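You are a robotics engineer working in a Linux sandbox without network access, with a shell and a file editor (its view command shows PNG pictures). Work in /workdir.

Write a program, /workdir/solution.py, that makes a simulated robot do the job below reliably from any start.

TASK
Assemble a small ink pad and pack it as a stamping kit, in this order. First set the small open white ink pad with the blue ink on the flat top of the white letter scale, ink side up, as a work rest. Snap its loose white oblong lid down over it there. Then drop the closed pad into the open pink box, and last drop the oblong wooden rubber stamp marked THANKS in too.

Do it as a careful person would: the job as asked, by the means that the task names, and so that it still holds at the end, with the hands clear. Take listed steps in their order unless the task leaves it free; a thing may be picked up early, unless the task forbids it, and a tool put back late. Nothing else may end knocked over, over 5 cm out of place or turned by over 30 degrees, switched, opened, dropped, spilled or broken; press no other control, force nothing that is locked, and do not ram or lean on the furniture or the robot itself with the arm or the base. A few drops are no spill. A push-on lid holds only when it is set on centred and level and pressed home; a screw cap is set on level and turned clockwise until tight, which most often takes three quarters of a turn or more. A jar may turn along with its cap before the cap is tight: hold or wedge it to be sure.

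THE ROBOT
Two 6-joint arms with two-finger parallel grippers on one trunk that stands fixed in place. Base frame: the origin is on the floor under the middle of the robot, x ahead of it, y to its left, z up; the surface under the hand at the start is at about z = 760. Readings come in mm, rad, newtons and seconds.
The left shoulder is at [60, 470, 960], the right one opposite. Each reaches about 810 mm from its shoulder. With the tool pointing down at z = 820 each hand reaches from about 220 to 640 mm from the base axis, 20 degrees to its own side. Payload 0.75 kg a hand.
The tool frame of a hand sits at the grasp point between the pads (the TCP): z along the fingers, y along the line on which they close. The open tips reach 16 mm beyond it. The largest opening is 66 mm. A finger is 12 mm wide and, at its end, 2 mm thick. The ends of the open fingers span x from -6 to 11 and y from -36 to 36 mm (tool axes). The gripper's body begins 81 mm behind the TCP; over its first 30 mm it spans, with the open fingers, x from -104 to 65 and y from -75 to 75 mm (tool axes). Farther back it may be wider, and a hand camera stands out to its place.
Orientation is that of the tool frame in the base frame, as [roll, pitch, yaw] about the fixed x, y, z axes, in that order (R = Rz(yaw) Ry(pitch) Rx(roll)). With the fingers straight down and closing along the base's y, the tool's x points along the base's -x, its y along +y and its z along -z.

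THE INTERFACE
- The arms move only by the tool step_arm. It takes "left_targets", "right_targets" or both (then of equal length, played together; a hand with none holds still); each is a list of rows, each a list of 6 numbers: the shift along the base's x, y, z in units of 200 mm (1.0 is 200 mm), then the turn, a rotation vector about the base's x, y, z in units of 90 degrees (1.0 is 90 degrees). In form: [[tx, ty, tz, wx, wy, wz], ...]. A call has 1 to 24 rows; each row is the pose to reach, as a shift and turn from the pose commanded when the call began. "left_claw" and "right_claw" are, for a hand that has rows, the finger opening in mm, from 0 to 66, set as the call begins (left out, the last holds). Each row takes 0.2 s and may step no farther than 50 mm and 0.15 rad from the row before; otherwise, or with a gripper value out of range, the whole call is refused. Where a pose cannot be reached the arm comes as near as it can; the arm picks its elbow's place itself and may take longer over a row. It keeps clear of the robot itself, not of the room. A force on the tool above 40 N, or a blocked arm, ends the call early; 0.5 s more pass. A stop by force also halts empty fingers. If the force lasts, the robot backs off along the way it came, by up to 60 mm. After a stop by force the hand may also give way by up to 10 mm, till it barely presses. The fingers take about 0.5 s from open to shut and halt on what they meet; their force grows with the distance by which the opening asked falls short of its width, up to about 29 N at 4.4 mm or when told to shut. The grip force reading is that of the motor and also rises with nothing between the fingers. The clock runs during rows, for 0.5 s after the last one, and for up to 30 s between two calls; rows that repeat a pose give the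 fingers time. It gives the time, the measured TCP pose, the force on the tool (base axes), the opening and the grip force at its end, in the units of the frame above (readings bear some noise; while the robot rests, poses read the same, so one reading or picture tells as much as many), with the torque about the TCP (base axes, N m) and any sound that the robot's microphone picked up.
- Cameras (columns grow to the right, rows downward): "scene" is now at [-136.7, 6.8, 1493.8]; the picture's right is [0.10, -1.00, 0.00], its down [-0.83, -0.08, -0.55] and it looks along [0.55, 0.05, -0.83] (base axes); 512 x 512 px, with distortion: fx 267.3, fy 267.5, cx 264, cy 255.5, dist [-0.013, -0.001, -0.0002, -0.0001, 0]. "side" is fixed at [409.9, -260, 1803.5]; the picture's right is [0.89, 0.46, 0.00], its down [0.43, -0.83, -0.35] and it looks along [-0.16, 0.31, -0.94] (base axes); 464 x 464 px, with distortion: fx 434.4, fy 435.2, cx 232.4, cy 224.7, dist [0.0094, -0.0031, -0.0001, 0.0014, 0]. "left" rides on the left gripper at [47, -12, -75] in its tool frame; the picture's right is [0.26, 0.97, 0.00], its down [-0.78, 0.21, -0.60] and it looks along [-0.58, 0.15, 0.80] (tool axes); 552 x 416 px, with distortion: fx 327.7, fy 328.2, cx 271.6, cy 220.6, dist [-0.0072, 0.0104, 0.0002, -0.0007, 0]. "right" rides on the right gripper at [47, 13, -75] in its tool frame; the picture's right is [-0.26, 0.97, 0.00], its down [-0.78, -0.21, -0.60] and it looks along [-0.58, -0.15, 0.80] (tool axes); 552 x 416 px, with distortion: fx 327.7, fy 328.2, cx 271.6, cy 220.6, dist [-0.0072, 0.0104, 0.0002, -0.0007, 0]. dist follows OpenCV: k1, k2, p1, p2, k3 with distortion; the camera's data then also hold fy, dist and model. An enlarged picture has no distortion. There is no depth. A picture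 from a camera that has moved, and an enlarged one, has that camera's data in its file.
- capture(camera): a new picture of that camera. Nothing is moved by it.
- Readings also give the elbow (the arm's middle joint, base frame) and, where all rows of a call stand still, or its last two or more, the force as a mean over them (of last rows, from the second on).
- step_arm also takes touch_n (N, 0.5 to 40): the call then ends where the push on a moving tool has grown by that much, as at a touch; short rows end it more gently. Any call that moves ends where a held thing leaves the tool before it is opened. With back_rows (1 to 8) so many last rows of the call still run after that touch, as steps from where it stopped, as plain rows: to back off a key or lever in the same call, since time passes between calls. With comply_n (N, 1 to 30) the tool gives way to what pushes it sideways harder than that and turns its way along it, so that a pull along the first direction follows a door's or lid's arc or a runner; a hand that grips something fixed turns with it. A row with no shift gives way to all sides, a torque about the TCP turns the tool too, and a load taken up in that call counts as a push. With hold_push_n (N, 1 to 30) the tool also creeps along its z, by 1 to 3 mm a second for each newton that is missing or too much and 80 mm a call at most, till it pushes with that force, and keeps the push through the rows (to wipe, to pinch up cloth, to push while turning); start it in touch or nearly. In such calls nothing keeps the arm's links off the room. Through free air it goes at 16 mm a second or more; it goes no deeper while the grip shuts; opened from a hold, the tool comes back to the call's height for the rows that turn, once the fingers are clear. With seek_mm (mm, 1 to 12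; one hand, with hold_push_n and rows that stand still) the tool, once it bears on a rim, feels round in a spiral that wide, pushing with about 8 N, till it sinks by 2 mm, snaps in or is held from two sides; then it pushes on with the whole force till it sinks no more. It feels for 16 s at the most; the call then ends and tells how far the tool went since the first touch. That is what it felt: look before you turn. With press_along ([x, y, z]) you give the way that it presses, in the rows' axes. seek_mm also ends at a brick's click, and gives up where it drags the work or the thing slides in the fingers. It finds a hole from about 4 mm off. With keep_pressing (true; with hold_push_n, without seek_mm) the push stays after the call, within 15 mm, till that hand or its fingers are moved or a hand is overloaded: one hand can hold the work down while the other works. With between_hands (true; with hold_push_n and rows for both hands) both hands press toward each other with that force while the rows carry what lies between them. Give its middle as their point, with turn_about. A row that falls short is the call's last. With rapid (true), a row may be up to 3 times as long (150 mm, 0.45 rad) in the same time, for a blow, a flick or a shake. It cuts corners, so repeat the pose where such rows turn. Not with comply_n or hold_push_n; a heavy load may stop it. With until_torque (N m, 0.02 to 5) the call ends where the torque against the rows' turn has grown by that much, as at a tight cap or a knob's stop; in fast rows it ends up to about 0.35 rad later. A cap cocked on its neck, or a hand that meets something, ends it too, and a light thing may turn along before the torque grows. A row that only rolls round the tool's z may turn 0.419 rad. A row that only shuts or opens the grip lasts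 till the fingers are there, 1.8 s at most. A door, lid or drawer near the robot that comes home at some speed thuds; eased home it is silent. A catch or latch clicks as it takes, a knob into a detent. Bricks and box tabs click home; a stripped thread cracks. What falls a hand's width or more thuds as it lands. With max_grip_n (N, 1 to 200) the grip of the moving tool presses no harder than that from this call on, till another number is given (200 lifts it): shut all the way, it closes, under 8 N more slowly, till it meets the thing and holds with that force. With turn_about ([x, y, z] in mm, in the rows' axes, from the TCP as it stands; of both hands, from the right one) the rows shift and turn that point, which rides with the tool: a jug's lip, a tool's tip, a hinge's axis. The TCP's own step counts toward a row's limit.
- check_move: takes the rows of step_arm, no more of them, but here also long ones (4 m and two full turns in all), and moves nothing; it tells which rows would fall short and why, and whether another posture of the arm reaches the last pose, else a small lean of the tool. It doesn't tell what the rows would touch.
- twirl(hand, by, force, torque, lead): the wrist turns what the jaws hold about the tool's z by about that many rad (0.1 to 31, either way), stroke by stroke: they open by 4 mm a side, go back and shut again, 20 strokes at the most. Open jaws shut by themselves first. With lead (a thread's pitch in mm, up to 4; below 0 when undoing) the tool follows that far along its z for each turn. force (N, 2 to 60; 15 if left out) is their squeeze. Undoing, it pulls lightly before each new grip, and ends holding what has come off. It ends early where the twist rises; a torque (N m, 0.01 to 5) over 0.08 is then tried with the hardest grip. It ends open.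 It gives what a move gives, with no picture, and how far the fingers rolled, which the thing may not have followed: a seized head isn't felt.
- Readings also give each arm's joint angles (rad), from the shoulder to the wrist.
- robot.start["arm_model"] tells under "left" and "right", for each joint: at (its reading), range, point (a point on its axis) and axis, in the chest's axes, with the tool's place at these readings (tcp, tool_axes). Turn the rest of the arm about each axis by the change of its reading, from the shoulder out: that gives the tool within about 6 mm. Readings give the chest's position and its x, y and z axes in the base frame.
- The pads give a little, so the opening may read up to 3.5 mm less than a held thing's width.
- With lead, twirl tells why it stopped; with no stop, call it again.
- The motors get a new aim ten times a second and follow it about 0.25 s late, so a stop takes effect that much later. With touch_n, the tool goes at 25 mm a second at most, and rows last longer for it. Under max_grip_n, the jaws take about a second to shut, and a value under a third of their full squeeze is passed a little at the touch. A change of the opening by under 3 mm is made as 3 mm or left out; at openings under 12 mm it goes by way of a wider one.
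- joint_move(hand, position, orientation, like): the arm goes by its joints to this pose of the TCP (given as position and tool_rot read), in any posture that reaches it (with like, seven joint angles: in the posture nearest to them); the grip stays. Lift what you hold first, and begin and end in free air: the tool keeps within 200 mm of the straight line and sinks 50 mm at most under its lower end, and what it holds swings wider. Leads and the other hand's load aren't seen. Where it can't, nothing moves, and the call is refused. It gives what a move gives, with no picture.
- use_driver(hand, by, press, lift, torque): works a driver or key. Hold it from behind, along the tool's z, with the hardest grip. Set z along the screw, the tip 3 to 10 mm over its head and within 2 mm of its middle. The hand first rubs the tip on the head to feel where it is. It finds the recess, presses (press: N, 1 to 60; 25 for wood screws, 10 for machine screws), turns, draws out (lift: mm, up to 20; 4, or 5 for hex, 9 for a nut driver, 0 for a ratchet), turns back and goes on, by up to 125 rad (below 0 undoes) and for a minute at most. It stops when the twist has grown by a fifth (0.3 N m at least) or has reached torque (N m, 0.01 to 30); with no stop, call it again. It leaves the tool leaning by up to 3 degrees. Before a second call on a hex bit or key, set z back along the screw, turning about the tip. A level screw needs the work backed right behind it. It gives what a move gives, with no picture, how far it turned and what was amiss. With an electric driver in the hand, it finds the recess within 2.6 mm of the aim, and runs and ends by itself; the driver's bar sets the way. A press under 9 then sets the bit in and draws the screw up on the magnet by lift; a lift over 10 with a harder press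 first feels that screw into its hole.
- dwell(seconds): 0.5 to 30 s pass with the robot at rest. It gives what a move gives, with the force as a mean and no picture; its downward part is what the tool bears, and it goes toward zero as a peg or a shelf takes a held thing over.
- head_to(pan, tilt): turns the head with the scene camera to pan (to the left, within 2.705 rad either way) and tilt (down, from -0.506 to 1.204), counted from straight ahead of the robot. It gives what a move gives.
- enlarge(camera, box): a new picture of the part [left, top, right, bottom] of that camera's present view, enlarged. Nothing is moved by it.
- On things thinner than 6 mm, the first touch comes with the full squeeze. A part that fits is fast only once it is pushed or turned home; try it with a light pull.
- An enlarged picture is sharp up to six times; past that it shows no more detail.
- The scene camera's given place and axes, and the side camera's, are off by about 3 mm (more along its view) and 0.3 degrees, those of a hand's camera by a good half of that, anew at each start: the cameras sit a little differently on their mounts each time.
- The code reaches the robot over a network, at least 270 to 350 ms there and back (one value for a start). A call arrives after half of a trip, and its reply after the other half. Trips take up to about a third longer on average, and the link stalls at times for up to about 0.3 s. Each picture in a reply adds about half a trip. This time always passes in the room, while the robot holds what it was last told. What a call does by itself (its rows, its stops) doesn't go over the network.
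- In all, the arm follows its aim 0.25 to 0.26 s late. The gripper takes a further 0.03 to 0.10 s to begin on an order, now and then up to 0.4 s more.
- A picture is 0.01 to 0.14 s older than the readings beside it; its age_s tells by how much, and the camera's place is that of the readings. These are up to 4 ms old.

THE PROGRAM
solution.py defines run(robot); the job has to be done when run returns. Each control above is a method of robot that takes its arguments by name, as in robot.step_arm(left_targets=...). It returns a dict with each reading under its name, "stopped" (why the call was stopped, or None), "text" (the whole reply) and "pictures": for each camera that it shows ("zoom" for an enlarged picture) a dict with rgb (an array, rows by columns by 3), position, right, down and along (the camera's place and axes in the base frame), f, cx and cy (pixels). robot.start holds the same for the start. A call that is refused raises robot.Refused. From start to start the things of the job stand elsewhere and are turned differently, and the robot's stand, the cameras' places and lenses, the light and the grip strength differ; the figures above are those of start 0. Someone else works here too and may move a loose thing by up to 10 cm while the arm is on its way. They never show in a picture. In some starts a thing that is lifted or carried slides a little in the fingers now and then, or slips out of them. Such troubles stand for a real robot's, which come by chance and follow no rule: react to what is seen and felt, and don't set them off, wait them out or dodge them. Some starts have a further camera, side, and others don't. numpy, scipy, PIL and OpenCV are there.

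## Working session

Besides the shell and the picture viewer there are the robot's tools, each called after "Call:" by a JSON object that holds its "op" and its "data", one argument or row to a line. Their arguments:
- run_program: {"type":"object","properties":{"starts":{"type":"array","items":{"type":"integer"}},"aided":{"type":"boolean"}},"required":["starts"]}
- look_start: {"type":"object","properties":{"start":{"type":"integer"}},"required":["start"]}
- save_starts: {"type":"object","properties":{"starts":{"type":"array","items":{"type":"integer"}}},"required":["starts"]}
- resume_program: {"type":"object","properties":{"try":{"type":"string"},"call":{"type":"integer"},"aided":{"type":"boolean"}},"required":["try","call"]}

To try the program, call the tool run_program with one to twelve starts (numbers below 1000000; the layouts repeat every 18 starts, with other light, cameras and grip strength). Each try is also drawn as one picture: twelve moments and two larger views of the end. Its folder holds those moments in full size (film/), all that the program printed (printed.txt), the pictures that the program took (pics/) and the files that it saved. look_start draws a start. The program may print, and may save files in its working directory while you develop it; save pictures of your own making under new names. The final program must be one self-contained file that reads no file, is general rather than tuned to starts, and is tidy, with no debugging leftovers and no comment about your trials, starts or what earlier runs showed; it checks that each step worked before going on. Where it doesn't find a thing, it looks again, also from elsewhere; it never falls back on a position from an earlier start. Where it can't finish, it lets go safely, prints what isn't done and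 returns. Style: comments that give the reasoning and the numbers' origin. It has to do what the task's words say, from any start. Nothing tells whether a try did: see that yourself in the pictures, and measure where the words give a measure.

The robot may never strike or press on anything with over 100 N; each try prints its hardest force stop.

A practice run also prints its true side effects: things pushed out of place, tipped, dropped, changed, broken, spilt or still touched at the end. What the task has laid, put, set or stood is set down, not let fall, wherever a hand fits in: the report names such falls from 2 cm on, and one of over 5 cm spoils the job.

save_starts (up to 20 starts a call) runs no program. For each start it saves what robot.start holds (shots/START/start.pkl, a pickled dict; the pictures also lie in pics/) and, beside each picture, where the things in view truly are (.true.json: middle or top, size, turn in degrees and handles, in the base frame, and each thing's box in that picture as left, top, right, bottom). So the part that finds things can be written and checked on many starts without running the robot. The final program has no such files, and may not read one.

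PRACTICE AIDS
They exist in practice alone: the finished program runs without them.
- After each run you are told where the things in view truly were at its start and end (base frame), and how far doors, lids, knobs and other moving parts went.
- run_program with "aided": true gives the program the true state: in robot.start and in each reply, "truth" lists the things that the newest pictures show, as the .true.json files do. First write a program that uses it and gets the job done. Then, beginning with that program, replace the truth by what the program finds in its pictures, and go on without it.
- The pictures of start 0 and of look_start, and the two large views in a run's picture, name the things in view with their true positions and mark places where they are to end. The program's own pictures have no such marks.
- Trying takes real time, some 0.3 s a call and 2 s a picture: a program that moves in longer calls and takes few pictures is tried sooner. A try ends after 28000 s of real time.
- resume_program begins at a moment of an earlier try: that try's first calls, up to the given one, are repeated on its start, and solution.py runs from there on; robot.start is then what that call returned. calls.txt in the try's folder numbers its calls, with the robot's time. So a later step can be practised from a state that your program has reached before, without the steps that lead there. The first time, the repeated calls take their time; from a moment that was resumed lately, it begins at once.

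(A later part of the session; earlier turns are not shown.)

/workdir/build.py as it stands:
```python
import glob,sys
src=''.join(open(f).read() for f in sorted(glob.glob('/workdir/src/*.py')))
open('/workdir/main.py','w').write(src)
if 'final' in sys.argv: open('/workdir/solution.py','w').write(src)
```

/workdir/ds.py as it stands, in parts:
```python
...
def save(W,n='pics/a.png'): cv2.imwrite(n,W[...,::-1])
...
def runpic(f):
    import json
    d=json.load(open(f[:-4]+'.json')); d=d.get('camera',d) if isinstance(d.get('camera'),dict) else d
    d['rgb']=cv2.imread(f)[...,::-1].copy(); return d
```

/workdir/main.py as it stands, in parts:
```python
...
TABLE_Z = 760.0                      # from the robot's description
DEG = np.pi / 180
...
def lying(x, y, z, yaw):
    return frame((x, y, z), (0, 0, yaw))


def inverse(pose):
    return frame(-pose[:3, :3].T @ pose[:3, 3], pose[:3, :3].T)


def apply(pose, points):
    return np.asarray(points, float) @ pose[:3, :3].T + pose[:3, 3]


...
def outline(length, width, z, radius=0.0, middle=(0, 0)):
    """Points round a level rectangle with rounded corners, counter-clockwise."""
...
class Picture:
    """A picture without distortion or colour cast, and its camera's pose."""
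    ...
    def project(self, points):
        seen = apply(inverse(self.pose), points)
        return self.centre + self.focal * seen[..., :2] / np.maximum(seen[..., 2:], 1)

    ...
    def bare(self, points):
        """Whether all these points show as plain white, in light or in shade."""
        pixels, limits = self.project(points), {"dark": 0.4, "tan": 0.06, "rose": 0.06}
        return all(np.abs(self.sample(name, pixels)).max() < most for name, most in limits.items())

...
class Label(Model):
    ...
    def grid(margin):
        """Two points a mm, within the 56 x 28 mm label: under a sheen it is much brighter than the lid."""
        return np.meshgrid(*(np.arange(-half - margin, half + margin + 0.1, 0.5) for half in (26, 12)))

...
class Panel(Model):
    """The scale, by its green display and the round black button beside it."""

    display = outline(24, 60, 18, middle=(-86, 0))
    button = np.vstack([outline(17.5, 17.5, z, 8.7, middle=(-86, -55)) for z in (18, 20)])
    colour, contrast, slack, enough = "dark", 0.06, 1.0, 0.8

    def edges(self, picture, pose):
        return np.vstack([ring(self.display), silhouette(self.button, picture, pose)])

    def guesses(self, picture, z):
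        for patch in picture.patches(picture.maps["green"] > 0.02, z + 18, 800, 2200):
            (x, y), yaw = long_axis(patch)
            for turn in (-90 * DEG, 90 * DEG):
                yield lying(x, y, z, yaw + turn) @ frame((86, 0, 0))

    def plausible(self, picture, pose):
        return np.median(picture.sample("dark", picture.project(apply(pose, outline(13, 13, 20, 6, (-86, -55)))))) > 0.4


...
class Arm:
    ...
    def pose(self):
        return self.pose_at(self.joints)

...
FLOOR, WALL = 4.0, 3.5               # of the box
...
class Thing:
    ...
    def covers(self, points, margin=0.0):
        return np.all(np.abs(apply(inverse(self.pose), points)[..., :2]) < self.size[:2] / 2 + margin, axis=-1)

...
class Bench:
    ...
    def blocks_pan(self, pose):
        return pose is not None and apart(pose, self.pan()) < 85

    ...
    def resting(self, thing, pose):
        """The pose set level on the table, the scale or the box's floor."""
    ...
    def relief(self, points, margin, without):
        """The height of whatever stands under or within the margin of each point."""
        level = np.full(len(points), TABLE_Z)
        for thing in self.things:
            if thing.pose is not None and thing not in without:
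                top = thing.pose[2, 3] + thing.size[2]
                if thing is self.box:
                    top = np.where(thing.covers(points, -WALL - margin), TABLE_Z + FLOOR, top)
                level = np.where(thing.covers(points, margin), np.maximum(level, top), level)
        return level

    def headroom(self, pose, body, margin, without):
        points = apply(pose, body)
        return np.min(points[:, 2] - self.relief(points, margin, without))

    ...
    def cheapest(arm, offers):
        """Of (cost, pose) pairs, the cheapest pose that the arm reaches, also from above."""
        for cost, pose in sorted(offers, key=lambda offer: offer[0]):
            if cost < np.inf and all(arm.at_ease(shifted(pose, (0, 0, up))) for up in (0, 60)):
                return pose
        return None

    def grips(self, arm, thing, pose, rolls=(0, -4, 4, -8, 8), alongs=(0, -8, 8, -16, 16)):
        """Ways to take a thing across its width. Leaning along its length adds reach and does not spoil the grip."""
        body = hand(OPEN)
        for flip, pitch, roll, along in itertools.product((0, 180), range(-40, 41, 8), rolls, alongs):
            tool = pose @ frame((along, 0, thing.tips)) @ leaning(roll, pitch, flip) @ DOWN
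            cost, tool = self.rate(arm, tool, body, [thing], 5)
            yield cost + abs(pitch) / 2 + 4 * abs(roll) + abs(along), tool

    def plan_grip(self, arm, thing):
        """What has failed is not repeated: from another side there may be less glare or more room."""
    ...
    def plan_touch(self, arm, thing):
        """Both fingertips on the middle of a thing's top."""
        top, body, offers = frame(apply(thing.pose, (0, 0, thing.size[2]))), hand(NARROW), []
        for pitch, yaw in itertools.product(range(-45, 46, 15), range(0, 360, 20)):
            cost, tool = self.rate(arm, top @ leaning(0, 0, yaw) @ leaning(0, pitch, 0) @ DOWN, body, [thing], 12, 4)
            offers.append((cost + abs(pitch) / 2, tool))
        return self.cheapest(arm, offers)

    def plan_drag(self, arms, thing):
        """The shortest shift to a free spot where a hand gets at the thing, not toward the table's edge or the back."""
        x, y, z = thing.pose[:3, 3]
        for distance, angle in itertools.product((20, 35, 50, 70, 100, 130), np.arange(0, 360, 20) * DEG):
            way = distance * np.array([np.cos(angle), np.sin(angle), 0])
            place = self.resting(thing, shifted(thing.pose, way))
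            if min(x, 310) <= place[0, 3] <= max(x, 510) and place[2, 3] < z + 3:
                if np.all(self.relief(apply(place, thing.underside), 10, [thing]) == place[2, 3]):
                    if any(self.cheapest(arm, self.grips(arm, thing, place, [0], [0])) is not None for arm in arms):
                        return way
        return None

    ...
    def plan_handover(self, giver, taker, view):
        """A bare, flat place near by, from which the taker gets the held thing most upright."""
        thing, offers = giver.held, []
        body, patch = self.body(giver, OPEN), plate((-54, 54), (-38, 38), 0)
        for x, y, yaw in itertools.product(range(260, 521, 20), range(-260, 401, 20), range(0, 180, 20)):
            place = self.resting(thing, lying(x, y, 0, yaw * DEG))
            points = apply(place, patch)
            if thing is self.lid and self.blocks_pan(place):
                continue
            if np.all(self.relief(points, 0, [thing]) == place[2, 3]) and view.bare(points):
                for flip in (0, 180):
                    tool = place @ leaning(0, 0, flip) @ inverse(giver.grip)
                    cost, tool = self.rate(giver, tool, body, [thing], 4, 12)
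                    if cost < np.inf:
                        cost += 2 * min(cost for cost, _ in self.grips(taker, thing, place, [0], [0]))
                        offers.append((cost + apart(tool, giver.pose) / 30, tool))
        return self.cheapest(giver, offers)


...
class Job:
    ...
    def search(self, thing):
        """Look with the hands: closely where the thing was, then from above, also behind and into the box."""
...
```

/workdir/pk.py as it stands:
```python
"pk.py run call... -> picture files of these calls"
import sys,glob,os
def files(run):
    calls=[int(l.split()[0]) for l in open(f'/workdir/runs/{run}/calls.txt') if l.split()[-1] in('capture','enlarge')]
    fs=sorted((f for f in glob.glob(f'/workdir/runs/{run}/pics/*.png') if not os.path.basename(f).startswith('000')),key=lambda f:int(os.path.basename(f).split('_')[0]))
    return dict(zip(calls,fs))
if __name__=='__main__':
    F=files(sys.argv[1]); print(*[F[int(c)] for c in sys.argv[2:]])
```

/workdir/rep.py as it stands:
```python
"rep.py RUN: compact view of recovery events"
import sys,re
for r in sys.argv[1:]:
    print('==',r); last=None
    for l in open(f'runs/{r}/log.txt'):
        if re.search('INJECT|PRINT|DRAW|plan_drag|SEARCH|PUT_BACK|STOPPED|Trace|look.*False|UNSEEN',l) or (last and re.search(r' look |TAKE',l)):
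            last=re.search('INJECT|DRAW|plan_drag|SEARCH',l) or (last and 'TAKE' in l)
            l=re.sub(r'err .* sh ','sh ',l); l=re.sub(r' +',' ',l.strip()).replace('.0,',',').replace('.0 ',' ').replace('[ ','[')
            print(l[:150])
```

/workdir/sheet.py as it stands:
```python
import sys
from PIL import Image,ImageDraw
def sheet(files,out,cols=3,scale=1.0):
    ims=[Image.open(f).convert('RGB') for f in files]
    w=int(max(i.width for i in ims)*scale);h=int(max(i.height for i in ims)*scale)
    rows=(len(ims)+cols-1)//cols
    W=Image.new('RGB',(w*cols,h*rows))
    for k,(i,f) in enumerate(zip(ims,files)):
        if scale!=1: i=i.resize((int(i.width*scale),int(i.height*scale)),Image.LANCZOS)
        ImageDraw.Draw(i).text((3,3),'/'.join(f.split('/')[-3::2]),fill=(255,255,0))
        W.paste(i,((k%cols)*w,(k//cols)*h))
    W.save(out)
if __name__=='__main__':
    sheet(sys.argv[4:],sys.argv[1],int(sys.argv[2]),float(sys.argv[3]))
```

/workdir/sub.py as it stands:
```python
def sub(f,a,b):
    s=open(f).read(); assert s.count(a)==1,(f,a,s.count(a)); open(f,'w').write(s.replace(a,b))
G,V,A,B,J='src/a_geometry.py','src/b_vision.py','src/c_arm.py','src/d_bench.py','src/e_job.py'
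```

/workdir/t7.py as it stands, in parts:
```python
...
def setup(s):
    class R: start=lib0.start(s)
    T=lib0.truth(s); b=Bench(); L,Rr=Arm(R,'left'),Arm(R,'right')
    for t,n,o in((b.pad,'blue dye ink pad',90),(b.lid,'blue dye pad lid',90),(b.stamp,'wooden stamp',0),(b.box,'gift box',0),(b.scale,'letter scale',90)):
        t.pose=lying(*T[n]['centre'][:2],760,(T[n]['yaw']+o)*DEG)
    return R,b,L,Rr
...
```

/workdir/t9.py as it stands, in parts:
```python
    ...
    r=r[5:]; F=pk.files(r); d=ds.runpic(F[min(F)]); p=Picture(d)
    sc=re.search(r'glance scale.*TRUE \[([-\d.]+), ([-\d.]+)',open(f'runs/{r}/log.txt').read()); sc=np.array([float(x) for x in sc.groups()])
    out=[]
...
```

```bash
cd /workdir; python3 rep.py 027_start91 027_start92; python3 rep.py 027_start95 | head -12; sed -n '/INJECT/,/PRINT.*no hand/p' runs/027_start95/log.txt | cut -c1-200; python3 sheet.py pics/a.png 3 0.8 $(python3 pk.py 027_start95 76 81)
```

```text
== 027_start91
[101 225s] INJECTED DROP ['lid', '0<scale<8'] [317.6 38.7 788.4] y-72 t0.3
[102 226s] PRINT Setback: dropped on purpose
[141 297s] look ink pad False 2 [385.3 168.8 778. ] y-43.1 t0 sh [0.0] TRUE [360, 115.0] z810 y-133 t1
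[208 437s] grip closed pad UNSEEN [5.1 1.2 18.2] sh [1, 1.0] [383.1 -141.3 914.5] y176.9 t15.1 TRUE [386, -144.0] z917 y87 t14
[237 501s] INJECTED DROP ['stamp', 'z>90 and box<8'] [423.1 -221. 879.3] y-7.7 t7.5
[238 503s] PRINT Setback: dropped on purpose
[278 607s] PRINT Done.
== 027_start92
[29 42s] INJECTED DROP ['ink pad', '-25<scale<-15'] [311.5 274.1 798.1] y-40.2 t0.1
[30 44s] PRINT Setback: dropped on purpose
[41 58s] DRAW_OUT ink pad
[45 74s] look ink pad True 1 [314.4 287.9 760. ] y0.2 t0 sh [1, 1.0] TRUE [319, 289.0] z760 y90 t0
[45 74s] plan_drag [18.8 6.8 0. ]
[49 84s] TAKE left ink pad
[52 90s] look ink pad True 1 [352.1 291.8 760. ] y-0.1 t0 sh [1, 1.0] TRUE [357, 294.0] z760 y90 t0
[134 272s] look ink pad False 2 [385. 168.7 778. ] y-43 t0 sh [0.0] TRUE [358, 113.0] z813 y47 t1
[193 406s] INJECTED DROP ['closed pad', 'z>90 and box<8'] [304.5 -37.4 874.8] y-81.2 t3.4
[194 409s] PRINT Setback: dropped on purpose
[280 630s] PRINT Done.
== 027_start95
[65 108s] INJECTED DROP ['lid', 'pad<-12'] [369.2 152.2 813.9] y-42.2 t0.4
[66 109s] PRINT Setback: dropped on purpose
[77 124s] DRAW_OUT lid
[81 141s] look lid True 1 [356.1 136.6 778. ] y-49.8 t0 sh [1, 1.0] TRUE [361, 130.0] z778 y-140 t0
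[81 141s] plan_drag None
[81 141s] PRINT Setback: no hand gets to the place
[90 154s] DRAW_OUT lid
[94 170s] look lid True 1 [355.9 136.4 778. ] y-49.8 t0 sh [1, 1.0] TRUE [361, 130.0] z778 y-140 t0
[94 170s] plan_drag None
[94 170s] PRINT Setback: no hand gets to the place
[103 183s] DRAW_OUT lid
[65 108s] INJECTED DROP ['lid', 'pad<-12'] [369.2 152.2 813.9] y-42.2 t0.4
[66 109s]   fingers 54.0 53.6 0.0
[66 109s] PRINT Setback: dropped on purpose
[68 112s]   fingers 54.0 53.6 0.1
[70 124s]   move l 2 [ 283.5  420.  1046. ] [-0.1  0.1  0.2][ 0.2 -0.4 -0.3] F [ 1. -2. -9.] s366
[71 124s] WORK
[73 124s]  glance box True [348.8 -58.6 760. ] y-4.9 t0.0 TRUE [353.0, -64.0] z760.0 y175.0 t0
[74 124s]  glance scale True [365.9 176.2 760. ] y-0.4 t0.0 TRUE [370.0, 170.0] z760.0 y-90.0 t0
[75 124s]  glance ink pad True [380.1 175.6 778. ] y-42.1 t0.0 TRUE [385.0, 169.0] z778.0 y48.0 t0
[76 124s]  glance lid True [356.1 136.6 778. ] y-49.8 t0.0 TRUE [361.0, 130.0] z778.0 y-140.0 t0
[77 124s]  glance stamp True [ 247.4 -236.7  760. ] y8.2 t0.0 TRUE [254.0, -243.0] z760.0 y-172.0 t0
[77 124s] DRAW_OUT lid
[78 131s]   fingers 54.0 53.6 0.1
[80 141s]   move l 2 [345.4 145.6 876. ] [ 1.6 -2.1 -0.9][-0.4 -0.2  0.2] F [-11.  14.  -0.] s447
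[81 141s]  look lid True 1 [356.1 136.6 778. ] y-49.8 t0.0 err [-5.6  9.7 -1.5][-1.7  1.8  1.4] new [-0.2  0.7 -1.8][ 0.3 -0.4  0.3] j5 1.10 sh [1.0, 1.0] TRUE [361.0, 130.0] z778.0 y-140.0 t0
[81 141s]  plan_drag None
[81 141s] PRINT Setback: no hand gets to the place
```

View /workdir/pics/a.png

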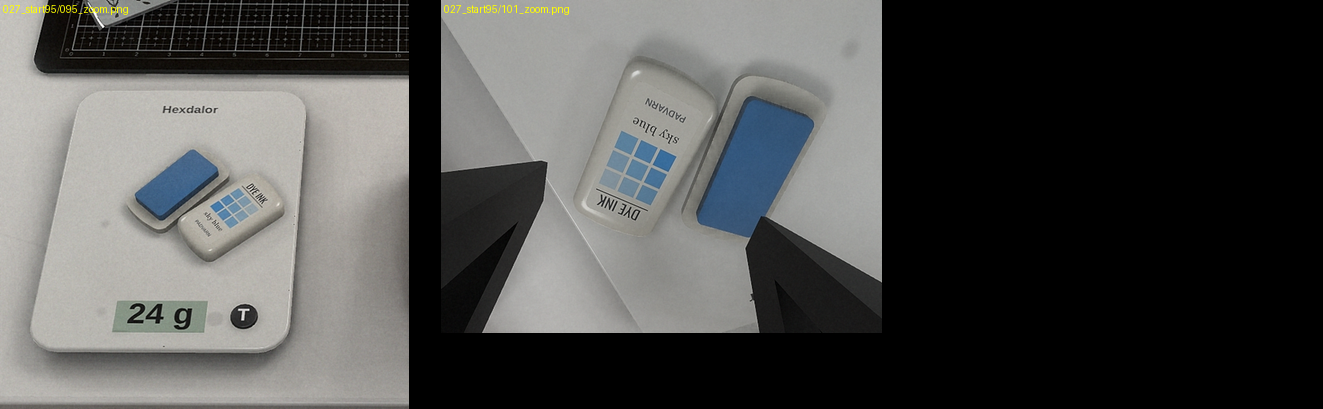

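```bash
cd /workdir; export OMP_NUM_THREADS=1; python3 - <<'E'
from sub import *
sub(V,'''    display = outline(24, 60, 18, middle=(-86, 0))
    button = np.vstack([outline(17.5, 17.5, z, 8.7, middle=(-86, -55)) for z in (18, 20)])
''','''    tare = (-86, -55)                # the button's place
    display = outline(24, 60, 18, middle=(-86, 0))
    button = np.vstack([outline(17.5, 17.5, 18, 8.7, tare), outline(17.5, 17.5, 20, 8.7, tare)])
''')
sub(V,'outline(13, 13, 20, 6, (-86, -55))','outline(13, 13, 20, 6, self.tare)')
sub(B,'''                    top = np.where(thing.covers(points, -WALL - margin), TABLE_Z + FLOOR, top)
''','''                    top = np.where(thing.covers(points, -WALL - margin), TABLE_Z + FLOOR, top)
                if thing is self.scale:          # nothing may come near its button
                    top += 8 * (np.hypot(*(apply(inverse(thing.pose), points)[:, :2] - Panel.tare).T) < 12 + margin)
''')
sub(B,'''    def headroom(self''','''    def vacant(self, thing, place, points, margin):
        """Whether these points of a thing would all lie on one flat top at this place."""
        return np.all(np.abs(self.relief(apply(place, points), margin, [thing]) - place[2, 3]) < 1)

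    def headroom(self''')
sub(B,'''            if min(x, 310) <= place[0, 3] <= max(x, 510) and place[2, 3] < z + 3:
                if np.all(self.relief(apply(place, thing.underside), 10, [thing]) == place[2, 3]):
                    if any(self.cheapest(arm, self.grips(arm, thing, place, [0], [0])) is not None for arm in arms):
                        return way
''','''            swept = np.vstack([apply(thing.pose, thing.underside) + way * part for part in (0.4, 0.7, 1)])
            if (min(x, 310) <= place[0, 3] <= max(x, 510) and self.relief(swept, 0, [thing]).max() < z + 3
                    and self.vacant(thing, place, thing.underside, 10)
                    and any(self.cheapest(arm, self.grips(arm, thing, place, [0], [0])) is not None for arm in arms)):
                return way
''')
sub(B,'''            points = apply(place, patch)
            if thing is self.lid and self.blocks_pan(place):
                continue
            if np.all(self.relief(points, 0, [thing]) == place[2, 3]) and view.bare(points):
''','''            if thing is self.lid and self.blocks_pan(place):
                continue
            if self.vacant(thing, place, patch, 0) and view.bare(apply(place, patch)):
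''')
E
python3 build.py; awk 'length>120' main.py; python3 - <<'E'
from t7 import *
R,b,L,Rr=setup(5); b.scale.pose=lying(365.9,176.2,760.0001,0); b.box.pose=lying(348.8,-58.6,760,-4.9*DEG)
b.pad.pose=lying(380.1,175.6,778,-42.1*DEG); b.lid.pose=lying(356.1,136.6,778,-49.8*DEG)
t=time.time(); print(b.plan_drag([L,Rr],b.lid),time.time()-t)
rng=np.random.default_rng(0); n=[0,0,0,0]
for k in range(60):
    a=rng.uniform(0,6.28); b.lid.pose=b.resting(b.lid,lying(380+60*np.cos(a),175+60*np.sin(a),0,rng.uniform(0,6.28)))
    if b.pad.covers(apply(b.lid.pose,b.lid.underside)).any(): continue
    n[0]+=1
    if b.plan_grip(L,b.lid) is None and b.plan_grip(Rr,b.lid) is None:
        n[1]+=1; n[2]+=b.plan_touch(L,b.lid) is not None; w=b.plan_drag([L,Rr],b.lid); n[3]+=w is not None; print(b.lid.pose[:3,3],w)
print(n)
E
python3 t7.py
```

```text
[-20.   0.   0.] 0.012655019760131836
[340. 220. 778.] [-15.  13.   0.]
[32, 1, 1, 1]
0 lid l[ 0 -0 3] p-8 r4 s558 | relay [280  0] s523 p0 r-0 s521 | pad r[ 0 20 31] p-0 r-15 s502 | stamp r[ -0 -19 31] p0 r15 s495 5s
1 lid l[0 0 3] p-24 r0 s533 | relay [380 320] p0 r-0 s356 | relay [280  0] s523 p0 r-0 s522 | pad r[-20 -0 31] p15 r-0 s477 | stamp r[23 -0 31] p-15 r0 s524 13s
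2 lid l[0 0 3] p-24 r0 s533 | relay [380 320] p0 r-0 s356 | relay [280  0] s523 ] p0 r0 s522 | pad r[20 0 31] p-15 r0 s480 | stamp r[-23  0 31] p15 r-0 s526 12s
3 lid l[0 0 3] p-32 r0 s547 | relay [320 20] ] p0 r0 s523 | relay [320 20] s523 p-8 r0 s530 | pad r[ 1 -20 32] p2 r15 s508 | stamp r[ 0 23 31] p0 r-15 s548 12s
4 lid l[0 0 3] p-32 r0 s560 | relay [360 260] ] p0 r0 s370 | relay [280 -20] s539 ] p0 r0 s503 | pad r[ 0 20 31] p-0 r-15 s469 | stamp r[ -0 -19 31] p0 r15 s423 16s
5 lid l[ 8 -0 5] p-8 r8 s553 | relay [340 320] p0 r-0 s322 | pad l[-20 -1 44] p14 r-20 s534 | stamp r[23 -0 31] p-15 r0 s523 8s
6 lid l[0 0 3] p-24 r0 s533 | relay [360 320] p0 r-0 s338 | pad l[ 1 -20 44] p20 r14 s553 | stamp r[ 0 23 31] p0 r-15 s479 9s
7 lid l[0 0 3] p-8 r0 s533 | pad l[20 0 37] p-19 r0 s555 | stamp r[-19  0 31] p15 r-0 s531 2s
8 lid l[0 0 3] p-24 r0 s533 | relay [340 320] p0 r-0 s320 | pad l[20 0 31] p-15 r0 s559 | stamp r[-19  0 31] p15 r-0 s461 8s
9 lid l[8 0 3] p-16 r0 s556 | relay [440 320] ] p0 r0 s412 | pad l[-20 -1 44] p14 r-20 s536 | stamp r[23 0 31] p-15 r0 s502 8s
10 lid l[0 0 3] p-24 r0 s533 | relay [360 320] p0 r-0 s338 | pad l[-1 20 39] p-10 r-15 s557 | stamp r[ 0 -23 31] p0 r15 s480 8s
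11 lid l[ 0 -0 7] p-8 r8 s548 | relay [280 20] s505 p-8 r-0 s516 | pad r[ 1 20 32] p2 r-15 s502 | stamp r[ 0 -23 31] p0 r15 s520 5s
12 lid l[0 0 3] p-40 r0 s549 | relay [300 260] ] p0 r0 s323 | relay [280 -20] s539 ] p0 r0 s503 | pad r[ 0 20 31] p0 r-15 s477 | stamp r[ 0 -19 31] p0 r15 s458 15s
13 lid l[-0 0 3] p-16 r0 s551 | pad l[-20 -1 39] p15 r-10 s548 | stamp r[23 0 31] p-15 r0 s496 2s
14 lid l[16 0 3] p-32 r0 s557 | relay [340 340] ] p0 r0 s312 | pad l[20 -0 31] p-15 r0 s545 | stamp r[-23 -0 31] p15 r-0 s551 10s
15 lid l[0 0 3] p-32 r0 s547 | relay [340 340] ] p0 r0 s312 | relay [320 20] s523 ] p0 r0 s558 | pad r[20 0 31] p-15 r0 s488 | stamp r[-19 -0 31] p15 r-0 s445 12s
16 lid l[0 0 3] p-24 r0 s533 | relay [400 320] p0 r-0 s374 | pad l[ 0 -20 31] p0 r15 s562 | stamp r[-0 19 31] p0 r-15 s457 10s
17 lid l[0 0 3] p-24 r0 s533 | relay [300 20] p0 r-0 s514 | relay [280 20] s504 p-8 r0 s512 | pad r[ 1 20 32] p2 r-15 s445 | stamp r[ 0 -23 31] p0 r15 s398 13s
```

```bash
cd /workdir; cat > drops.json <<'E'
{"353": [["lid", "pad<-12"], ["stamp", "z>90 and box<-12"]],
 "378": [["closed pad", "z>70 and box<30"], ["stamp", "z>70"]],
 "446": [["ink pad", "scale<3"], ["lid", "z>38"]],
 "328": [["closed pad", "z>95 and box<-20"], ["stamp", "z>95 and box<-20"]]}
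E
```

```text
(no output)
```

Call:
{"op": "run_program", "data": {
  "starts": [113,90,93,96],
  "aided": true
}}

```text
start 113: the program ran to its end; ended at 552 s after 254 calls; force stops 0; side effects: none; picture: runs/028_start113/film.png
truly, at the start (base frame, mm): blue dye ink pad middle [378.0, 326.0, 767.0], turned 90.0 degrees; letter scale pan top [388.0, 170.0, 778.0], turned -90.0 degrees; gift box top [353.0, -64.0, 764.0], turned 175.0 degrees; wooden stamp middle [254.0, -243.0, 772.0], turned -172.0 degrees; letter scale middle [370.0, 170.0, 769.0], turned -90.0 degrees; gift box middle [353.0, -64.0, 808.0], turned 175.0 degrees; letter scale tare button middle [284.0, 115.0, 779.0], slid to -0.0 (shut 0.0, open 2.0); blue dye pad lid middle [460.0, 40.0, 766.0], turned -90.0 degrees; leaf folder flap middle [657.0, 239.0, 769.0], turned to -0.0 degrees (shut 0.0, open 178.0); leaf embossing folder middle [657.0, 239.0, 767.0], turned -59.0 degrees; peach card blank front middle [610.0, 465.0, 764.0], turned to 2.4 degrees (shut 0.0, open 178.0); peach card blank middle [610.0, 465.0, 760.0], turned -92.0 degrees; flower folder flap middle [689.0, 204.0, 774.0], turned to -0.0 degrees (shut 0.0, open 178.0); flower embossing folder middle [689.0, 204.0, 772.0], turned -68.0 degrees; leaf folder sleeve middle [684.0, 255.0, 768.0], turned -59.0 degrees
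truly, at the end (base frame, mm): blue dye ink pad middle [352.0, -86.0, 771.0], turned 83.0 degrees; letter scale pan top [388.0, 170.0, 778.0], turned -90.0 degrees; gift box top [353.0, -64.0, 764.0], turned 175.0 degrees; wooden stamp middle [352.0, -48.0, 776.0], turned 175.0 degrees; letter scale middle [370.0, 170.0, 769.0], turned -90.0 degrees; yellow blending tool middle [560.0, -355.0, 796.0], turned -90.0 degrees; clear top plate middle [382.0, 672.0, 761.0], turned -92.0 degrees; letter scale tare button middle [284.0, 115.0, 779.0], slid to -0.0 (shut 0.0, open 2.0); peach card blank front middle [610.0, 465.0, 764.0], turned to 2.4 degrees (shut 0.0, open 178.0); peach card blank middle [610.0, 465.0, 760.0], turned -92.0 degrees; blue dye pad lid middle [352.0, -86.0, 776.0], turned -96.0 degrees; pink blending tool middle [630.0, -355.0, 796.0], turned -90.0 degrees; gift box middle [353.0, -64.0, 808.0], turned 175.0 degrees
truly, parts that move: letter scale tare button slides from 0 (shut) to 2 (open) mm: -0 at the start, -0 to -0 on the way, -0 at the end; leaf folder flap turns from 0 (shut) to 178 (open) degrees: -0 at the start, -0 to -0 on the way, -0 at the end; peach card blank front turns from 0 (shut) to 178 (open) degrees: 2.4 at the start, 2.4 to 2.4 on the way, 2.4 at the end; flower folder flap turns from 0 (shut) to 178 (open) degrees: -0 at the start, -0 to -0 on the way, -0 at the end; dragonfly greeting card front turns from 0 (shut) to 178 (open) degrees: -0 at the start, -0 to -0 on the way, -0 at the end; orange card flap turns from 0 (shut) to 178 (open) degrees: -0 at the start, -0 to -0 on the way, -0 at the end
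88 Setback: dropped on purpose
209 Setback: dropped on purpose
254 Done.

start 90: the program ran to its end; ended at 645 s after 291 calls; force stops 0; side effects: none; picture: runs/028_start90/film.png
truly, at the start (base frame, mm): blue dye ink pad middle [345.0, 450.0, 767.0], turned -101.0 degrees; letter scale pan top [388.0, 170.0, 778.0], turned -90.0 degrees; gift box top [378.0, -95.0, 764.0], turned -136.0 degrees; wooden stamp middle [376.0, -282.0, 772.0], turned 102.0 degrees; gift box middle [378.0, -95.0, 808.0], turned -136.0 degrees; blue dye pad lid middle [460.0, 40.0, 766.0], turned -90.0 degrees; letter scale tare button middle [284.0, 115.0, 779.0], slid to -0.0 (shut 0.0, open 2.0); letter scale middle [370.0, 170.0, 769.0], turned -90.0 degrees; pink dye pad lid middle [589.0, -207.0, 778.0], turned -66.0 degrees; pink dye ink pad middle [589.0, -207.0, 773.0], turned -66.0 degrees; coral dye pad lid middle [606.0, -244.0, 778.0], turned -66.0 degrees; orange card flap middle [635.0, -75.0, 768.0], turned to -0.0 degrees (shut 0.0, open 178.0); coral dye ink pad middle [606.0, -244.0, 773.0], turned -66.0 degrees; yellow blending tool middle [560.0, -355.0, 796.0], turned -90.0 degrees; orange greeting card middle [677.0, -88.0, 767.0], turned -111.0 degrees
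truly, at the end (base frame, mm): blue dye ink pad middle [392.0, -114.0, 771.0], turned 133.0 degrees; letter scale pan top [388.0, 170.0, 778.0], turned -90.0 degrees; gift box top [378.0, -95.0, 764.0], turned -136.0 degrees; wooden stamp middle [363.0, -84.0, 776.0], turned 44.0 degrees; letter scale middle [370.0, 170.0, 769.0], turned -90.0 degrees; yellow blending tool middle [560.0, -355.0, 796.0], turned -90.0 degrees; clear top plate middle [382.0, 672.0, 761.0], turned -92.0 degrees; letter scale tare button middle [284.0, 115.0, 779.0], slid to -0.0 (shut 0.0, open 2.0); blue dye pad lid middle [392.0, -114.0, 776.0], turned 133.0 degrees; gift box middle [378.0, -95.0, 808.0], turned -136.0 degrees; peach card blank front middle [610.0, 465.0, 764.0], turned to 2.4 degrees (shut 0.0, open 178.0); peach card blank middle [610.0, 465.0, 760.0], turned -92.0 degrees; pink blending tool middle [630.0, -355.0, 796.0], turned -90.0 degrees
truly, parts that move: letter scale tare button slides from 0 (shut) to 2 (open) mm: -0 at the start, -0 to -0 on the way, -0 at the end; orange card flap turns from 0 (shut) to 178 (open) degrees: -0 at the start, -0 to -0 on the way, -0 at the end; peach card blank front turns from 0 (shut) to 178 (open) degrees: 2.4 at the start, 2.4 to 2.4 on the way, 2.4 at the end; top paper chest drawer slides from 0 (shut) to 495 (open) mm: 0 at the start, 0 to 0 on the way, 0 at the end; leaf folder flap turns from 0 (shut) to 178 (open) degrees: -0 at the start, -0 to -0 on the way, -0 at the end; second paper chest drawer slides from 0 (shut) to 495 (open) mm: 0 at the start, 0 to 0 on the way, 0 at the end; flower folder flap turns from 0 (shut) to 178 (open) degrees: -0 at the start, -0 to -0 on the way, -0 at the end; dragonfly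 greeting card front turns from 0 (shut) to 178 (open) degrees: -0 at the start, -0 to -0 on the way, -0 at the end
29 Setback: the left hand stopped in row 8 (left hand): the held thing left the tool; the commanded pose is now the measured one
138 Setback: the right hand stopped in row 6 (right hand): the held thing left the tool; the commanded pose is now the measured one
170 Setback: dropped on purpose
234 Setback: dropped on purpose
251 Setback: the stamp is not where it was
291 Done.

start 93: the program ran to its end; ended at 682 s after 318 calls; force stops 0; side effects: none; picture: runs/028_start93/film.png
truly, at the start (base frame, mm): blue dye ink pad middle [352.0, 318.0, 767.0], turned 19.0 degrees; letter scale pan top [438.0, 170.0, 778.0], turned -90.0 degrees; gift box top [446.0, -120.0, 764.0], turned 85.0 degrees; wooden stamp middle [377.0, -333.0, 772.0], turned -110.0 degrees; gift box middle [446.0, -120.0, 808.0], turned 85.0 degrees; letter scale tare button middle [334.0, 115.0, 779.0], slid to -0.0 (shut 0.0, open 2.0); letter scale middle [420.0, 170.0, 769.0], turned -90.0 degrees; blue dye pad lid middle [510.0, 40.0, 766.0], turned -90.0 degrees
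truly, at the end (base frame, mm): blue dye ink pad middle [472.0, -121.0, 771.0], turned -7.0 degrees; letter scale pan top [438.0, 170.0, 778.0], turned -90.0 degrees; gift box top [446.0, -120.0, 764.0], turned 85.0 degrees; wooden stamp middle [427.0, -118.0, 776.0], turned -95.0 degrees; letter scale middle [420.0, 170.0, 769.0], turned -90.0 degrees; clear top plate middle [432.0, 672.0, 761.0], turned -92.0 degrees; letter scale tare button middle [334.0, 115.0, 779.0], slid to -0.0 (shut 0.0, open 2.0); yellow blending tool middle [610.0, -355.0, 796.0], turned -90.0 degrees; gift box middle [446.0, -120.0, 808.0], turned 85.0 degrees; blue dye pad lid middle [472.0, -121.0, 776.0], turned 174.0 degrees
truly, parts that move: letter scale tare button slides from 0 (shut) to 2 (open) mm: -0 at the start, -0 to -0 on the way, -0 at the end; peach card blank front turns from 0 (shut) to 178 (open) degrees: 2.4 at the start, 2.4 to 2.4 on the way, 2.4 at the end; leaf folder flap turns from 0 (shut) to 178 (open) degrees: -0 at the start, -0 to -0 on the way, -0 at the end; flower folder flap turns from 0 (shut) to 178 (open) degrees: -0 at the start, -0 to -0 on the way, -0 at the end; top paper chest drawer slides from 0 (shut) to 495 (open) mm: 0 at the start, 0 to 0 on the way, 0 at the end; dragonfly greeting card front turns from 0 (shut) to 178 (open) degrees: -0 at the start, -0 to -0 on the way, -0 at the end; orange card flap turns from 0 (shut) to 178 (open) degrees: -0 at the start, -0 to -0 on the way, -0 at the end
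28 Setback: the ink pad is not where it was
50 Setback: dropped on purpose
105 Setback: dropped on purpose
166 Setback: the left hand stopped in row 10 (left hand): the held thing left the tool; the commanded pose is now the measured one
318 Done.

start 96: the program ran to its end; ended at 2230 s after 1138 calls; force stops 0; side effects: none; picture: runs/028_start96/film.png
truly, at the start (base frame, mm): blue dye ink pad middle [413.0, 441.0, 767.0], turned -110.0 degrees; letter scale pan top [388.0, 170.0, 778.0], turned -90.0 degrees; gift box top [328.0, -99.0, 764.0], turned 82.0 degrees; wooden stamp middle [346.0, -316.0, 772.0], turned -121.0 degrees; gift box middle [328.0, -99.0, 808.0], turned 82.0 degrees; letter scale tare button middle [284.0, 115.0, 779.0], slid to -0.0 (shut 0.0, open 2.0); letter scale middle [370.0, 170.0, 769.0], turned -90.0 degrees; blue dye pad lid middle [460.0, 40.0, 766.0], turned -90.0 degrees; pink dye pad lid middle [589.0, -207.0, 778.0], turned -66.0 degrees
truly, at the end (base frame, mm): blue dye ink pad middle [334.0, 59.0, 772.0], turned 87.0 degrees; letter scale pan top [388.0, 170.0, 778.0], turned -90.0 degrees; gift box top [328.0, -99.0, 764.0], turned 82.0 degrees; wooden stamp middle [346.0, -316.0, 772.0], turned -121.0 degrees; letter scale middle [370.0, 170.0, 769.0], turned -90.0 degrees; yellow blending tool middle [560.0, -355.0, 796.0], turned -90.0 degrees; clear top plate middle [382.0, 672.0, 761.0], turned -92.0 degrees; letter scale tare button middle [284.0, 115.0, 779.0], slid to -0.0 (shut 0.0, open 2.0); gift box middle [328.0, -99.0, 808.0], turned 82.0 degrees; peach card blank front middle [610.0, 465.0, 764.0], turned to 2.4 degrees (shut 0.0, open 178.0); peach card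 blank middle [610.0, 465.0, 760.0], turned -92.0 degrees; pink blending tool middle [630.0, -355.0, 796.0], turned -90.0 degrees; cream card panel middle [595.0, -585.0, 760.0], turned -87.0 degrees; coral dye pad lid middle [606.0, -244.0, 778.0], turned -66.0 degrees
truly, parts that move: letter scale tare button slides from 0 (shut) to 2 (open) mm: -0 at the start, -0 to -0 on the way, -0 at the end; peach card blank front turns from 0 (shut) to 178 (open) degrees: 2.4 at the start, 2.4 to 2.4 on the way, 2.4 at the end; leaf folder flap turns from 0 (shut) to 178 (open) degrees: -0 at the start, -0 to -0 on the way, -0 at the end; top paper chest drawer slides from 0 (shut) to 495 (open) mm: 0 at the start, 0 to 0 on the way, 0 at the end; flower folder flap turns from 0 (shut) to 178 (open) degrees: -0 at the start, -0 to -0 on the way, -0 at the end; second paper chest drawer slides from 0 (shut) to 495 (open) mm: 0 at the start, 0 to 0 on the way, 0 at the end; dragonfly greeting card front turns from 0 (shut) to 178 (open) degrees: -0 at the start, -0 to -0 on the way, -0 at the end; orange card flap turns from 0 (shut) to 178 (open) degrees: -0 at the start, -0 to -0 on the way, -0 at the end
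141 Setback: dropped on purpose
207 Setback: not to be seen: closed pad
269 Setback: not to be seen: closed pad
331 Setback: not to be seen: closed pad
393 Setback: not to be seen: closed pad
455 Setback: not to be seen: closed pad
517 Setback: not to be seen: closed pad
579 Setback: not to be seen: closed pad
641 Setback: not to be seen: closed pad
703 Setback: not to be seen: closed pad
765 Setback: not to be seen: closed pad
827 Setback: not to be seen: closed pad
889 Setback: not to be seen: closed pad
951 Setback: not to be seen: closed pad
1013 Setback: not to be seen: closed pad
1075 Setback: not to be seen: closed pad
1137 Setback: not to be seen: closed pad
1138 Not done: drop the closed pad into the box; drop the stamp into the box
```

```bash
cd /workdir; python3 rep.py 028_start113 028_start90 028_start93 | grep -v "look ink pad False"; python3 rep.py 028_start96 | head -8;  python3 - <<'E'
import pk
F=pk.files('028_start96'); print([c for c in F if 141<c<207])
E
```

```text
== 028_start113
[87 171s] INJECTED DROP ['lid', 'pad<-12'] [399.5 197.5 802.8] y-32.9 t0.2
[88 173s] PRINT Setback: dropped on purpose
[105 208s] SEARCH lid True [404.3 198.6 778. ] y-29.4 t0 TRUE [404, 200.0] z778 y-120 t22
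[105 208s] DRAW_OUT lid
[110 219s] look lid True 2 [401. 198.1 785.3] y-30.1 t21.5 sh [0.61, 0.59] TRUE [404, 200.0] z778 y-120 t22
[208 425s] INJECTED DROP ['stamp', 'z>90 and box<-12'] [327.3 -148. 876.2] y100.8 t5.8
[209 428s] PRINT Setback: dropped on purpose
[254 552s] PRINT Done.
== 028_start90
[29 42s] STOPPED stopped in row 8 (left hand): the held thing left the tool; the commanded pose is now the measured one
[29 42s] PRINT Setback: the left hand stopped in row 8 (left hand): the held thing left the tool; the commanded pose is now the measured one
[138 290s] STOPPED stopped in row 6 (right hand): the held thing left the tool; the commanded pose is now the measured one
[138 290s] PRINT Setback: the right hand stopped in row 6 (right hand): the held thing left the tool; the commanded pose is now the measured one
[169 358s] INJECTED DROP ['closed pad', 'z>70 and box<30'] [291. -1.7 835.1] y-71.8 t1.4
[170 360s] PRINT Setback: dropped on purpose
[233 508s] INJECTED DROP ['stamp', 'z>70'] [375.1 -252.2 828.3] y-94.2 t3.6
[234 510s] PRINT Setback: dropped on purpose
[251 548s] look stamp False 2 [372. -244.4 760. ] y-109.3 t0 sh [0, 0.0] TRUE [441, -302.0] z760 y76 t0
[251 548s] PRINT Setback: the stamp is not where it was
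[291 645s] PRINT Done.
== 028_start93
[28 36s] PRINT Setback: the ink pad is not where it was
[49 80s] INJECTED DROP ['ink pad', 'scale<3'] [370.7 292.8 798.2] y-58.7 t0.4
[50 82s] PRINT Setback: dropped on purpose
[104 206s] INJECTED DROP ['lid', 'z>38'] [507.5 36.8 799.2] y0.2 t0.1
[105 207s] PRINT Setback: dropped on purpose
[154 332s] SEARCH lid True [519.3 319.9 760. ] y20 t0 TRUE [521, 324.0] z760 y-69 t0
[154 332s] TAKE left lid
[157 337s] look lid True 1 [519.2 319.9 760. ] y20.1 t0 sh [1, 1.0] TRUE [521, 324.0] z760 y-69 t0
[166 352s] STOPPED stopped in row 10 (left hand): the held thing left the tool; the commanded pose is now the measured one
[166 352s] PRINT Setback: the left hand stopped in row 10 (left hand): the held thing left the tool; the commanded pose is now the measured one
[318 682s] PRINT Done.
== 028_start96
[111 212s] look ink pad False 2 [387.6 175.8 778. ] y-42.3 t0 sh [0.0] TRUE [356, 115.0] z809 y-132 t0
[140 276s] INJECTED DROP ['closed pad', 'z>95 and box<-20'] [287.2 -25.1 886. ] y-11.4 t17.6
[141 278s] PRINT Setback: dropped on purpose
[207 414s] SEARCH closed pad False [287.6 -26.3 764. ] y-11.2 t0.0
[207 414s] PRINT Setback: not to be seen: closed pad
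[269 535s] SEARCH closed pad False [287.6 -26.3 764. ] y-11.2 t0.0
[269 535s] PRINT Setback: not to be seen: closed pad
[148, 149, 150, 151, 152, 153, 154, 155, 156, 157, 158, 162, 163, 165, 166, 168, 169, 173, 174, 176, 177, 181, 182, 186, 187, 190, 191, 193, 194, 196, 197, 200, 201, 203, 204, 206]
```

```bash
cd /workdir; python3 sheet.py pics/a.png 3 0.8 $(python3 pk.py 028_start96 149 150 151 152 162 165)
```

```text
(no output)
```

View /workdir/pics/a.png

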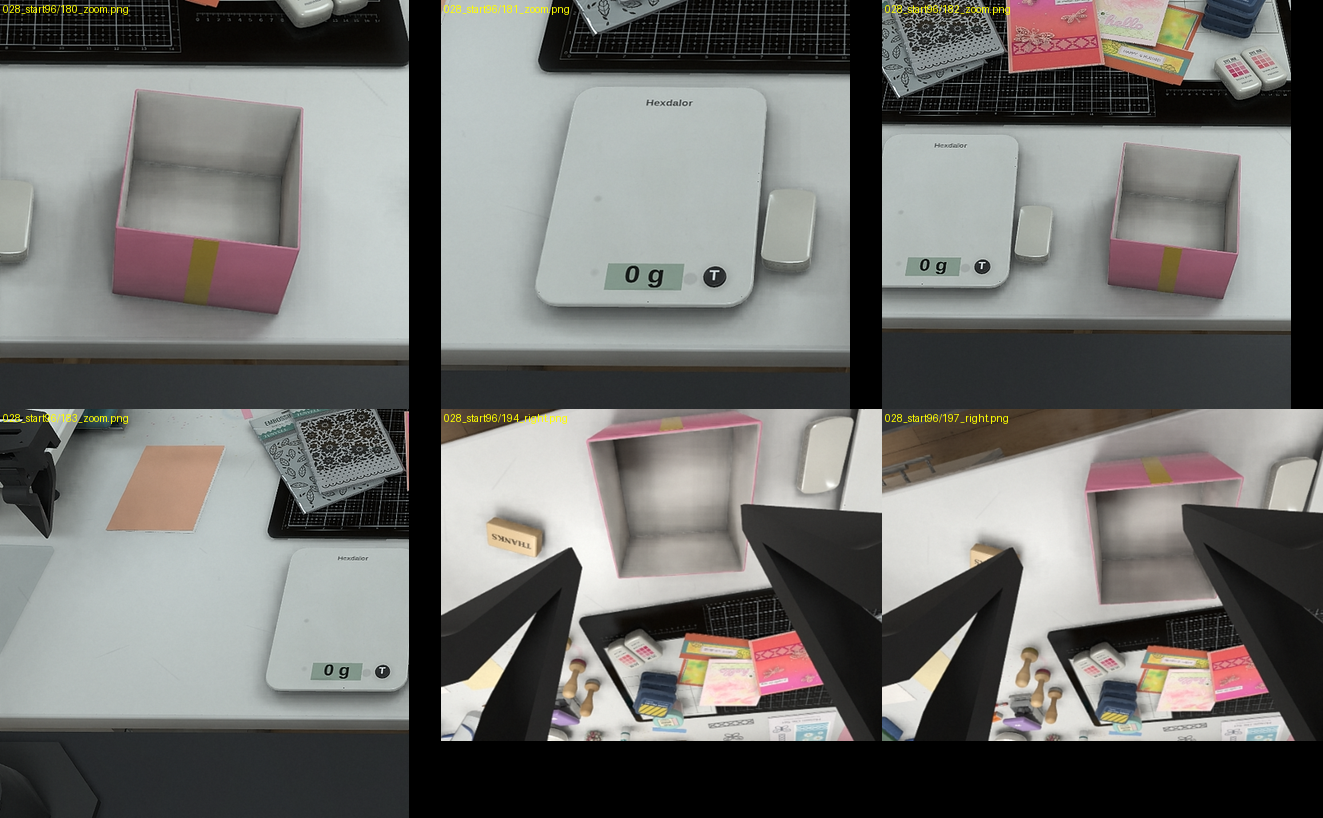

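```bash
cd /workdir; for f in runs/0{18,19,21,22,23,24,27,28}_*/log.txt; do grep -B4 "STOPPED.*left the tool" $f | grep -v "^--" | sed 's/  */ /g; s/\[ /[/g; s/err .* sh/sh/' | cut -c1-110 | sed "s|^|${f:5:11} |" | grep -v " look\|lower"; done; ls -d runs/0{18,19,21,22,23,24,27,28}_* | wc -l
```

```text
018_start5/ [139 222s] move r 1 [252.7 -239.1 804. ] [1.1 1.3 -0.3][0.2 -0.1 0.2] F [-4. -5. 5.] s304
018_start5/ [142 227s] fingers 0 32.9 32.9
018_start5/ [143 231s] STOPPED stopped in row 10 (right hand): the held thing left the tool; the commanded pose is now the
019_start6/ [28 46s] move l 1 [417.5 439.8 792. ] [0.2 -0. -0.7][-0.2 -0. -0.3] F [-13. 0. 4.] s360
019_start6/ [31 50s] fingers 0 37.8 33.4
019_start6/ [31 50s] REST_PAD left
019_start6/ [32 56s] STOPPED stopped in row 23 (left hand): the held thing left the tool; the commanded pose is now the me
021_start47 [26 31s] move l 1 [345.9 337.2 792. ] [0.3 0.5 -0.2][0.2 0.1 0.1] F [-10. 5. 6.] s317
021_start47 [29 35s] fingers 0 37.8 32.7
021_start47 [29 35s] REST_PAD left
021_start47 [30 39s] STOPPED stopped in row 9 (left hand): the held thing left the tool; the commanded pose is now the mea
022_start52 [134 254s] move l 1 [393.8 171.6 814.6] [0.3 0. -0.1][-0.2 0. 0.2] F [-6. 5. 3.] s451
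022_start52 [137 259s] fingers 0 38.6 10.0
022_start52 [137 259s] PACK left
022_start52 [138 263s] STOPPED stopped in row 7 (left hand): the held thing left the tool; the commanded pose is now the m
022_start52 [160 305s] move l 2 [384.9 153.6 814.6] [1.4 -0.1 0.8][-0.3 -0.1 0.3] F [-4. 5. 4.] s457
022_start52 [163 311s] fingers 0 38.6 10.5
022_start52 [163 311s] PACK left
022_start52 [164 314s] STOPPED stopped in row 8 (left hand): the held thing left the tool; the commanded pose is now the m
023_start57 [25 33s] move l 1 [349.1 311.7 792. ] [-0.1 0.5 -0.5][0.1 0. 0. ] F [-10. 7. 5.] s331
023_start57 [28 37s] fingers 0 37.8 26.7
023_start57 [28 37s] REST_PAD left
023_start57 [29 39s] STOPPED stopped in row 5 (left hand): the held thing left the tool; the commanded pose is now the mea
024_start73 [157 306s] move l 1 [390.2 167.5 814.6] [-0.1 0.1 -0.8][0. 0.1 0. ] F [-12. 11. 3.] s451
024_start73 [160 311s] fingers 0 38.8 9.7
024_start73 [160 311s] PUT_DOWN left 
024_start73 [161 317s] STOPPED stopped in row 13 (left hand): the held thing left the tool; the commanded pose is now the 
028_start90 [24 30s] move l 1 [350.4 446.6 792. ] [1. 0.4 0.5][-0.2 0.1 0.1] F [-9. 2. 5.] s293
028_start90 [27 34s] fingers 0 37.8 32.0
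028_start90 [27 34s] REST_PAD left
028_start90 [29 42s] STOPPED stopped in row 8 (left hand): the held thing left the tool; the commanded pose is now the mea
028_start90 [134 281s] move r 1 [281.3 13.9 796.8] [0.9 0.9 -0.1][0.2 -0. -0.2] F [-8. -18. 1.] s510
028_start90 [137 286s] fingers 0 38.7 9.5
028_start90 [137 286s] PACK right
028_start90 [138 290s] STOPPED stopped in row 6 (right hand): the held thing left the tool; the commanded pose is now the 
028_start93 [164 348s] fingers 0 37.6 33.0
028_start93 [164 348s] SNAP_LID left
028_start93 [165 348s] glance ink pad True [435.8 168.1 778. ] y-39.1 t0.0 TRUE [438.0, 170.0] z778.0 y51.0 t0
028_start93 [166 352s] STOPPED stopped in row 10 (left hand): the held thing left the tool; the commanded pose is now the 
49
```

```bash
cd /workdir; export OMP_NUM_THREADS=1; cat > t11.py <<'E'
import sys,pk,ds,numpy as np,cv2
from main import *
def show(run,c,ctr,z=760):
    d=ds.runpic(pk.files(run)[c]); p=Picture(d)
    px=p.project(outline(130,130,z+8,middle=ctr)); lo=np.maximum(px.min(0),0).astype(int); hi=px.max(0).astype(int)
    cut=lambda m: cv2.resize(m[lo[1]:hi[1],lo[0]:hi[0]],(220,220),interpolation=cv2.INTER_CUBIC)
    g=lambda m,a,b: np.dstack([np.clip((cut(m.astype(np.float32))-a)/(b-a)*255,0,255).astype(np.uint8)]*3)
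    return [cut(d['rgb']),g(p.maps['tan'],-0.02,0.06),g(p.maps['dark'],0.5,-0.1)]
ims=[]
for a in [('028_start96',150,(334,59)),('028_start96',151,(334,59)),('028_start96',162,(334,59))]: ims+=show(*a)
import re,glob
for r in ['023_start55','023_start56','023_start60','023_start62','023_start64']:
    t=open(f'runs/{r}/log.txt').read(); m=re.search(r'\[(\d+) \d+s\]  glance lid True \[ ?([\d.]+) +([-\d.]+)',t); ims+=show(r,int(m[1]),(float(m[2]),float(m[3])))
ds.save(ds.grid(ims,6))
E
python3 t11.py
```

```text
(no output)
```

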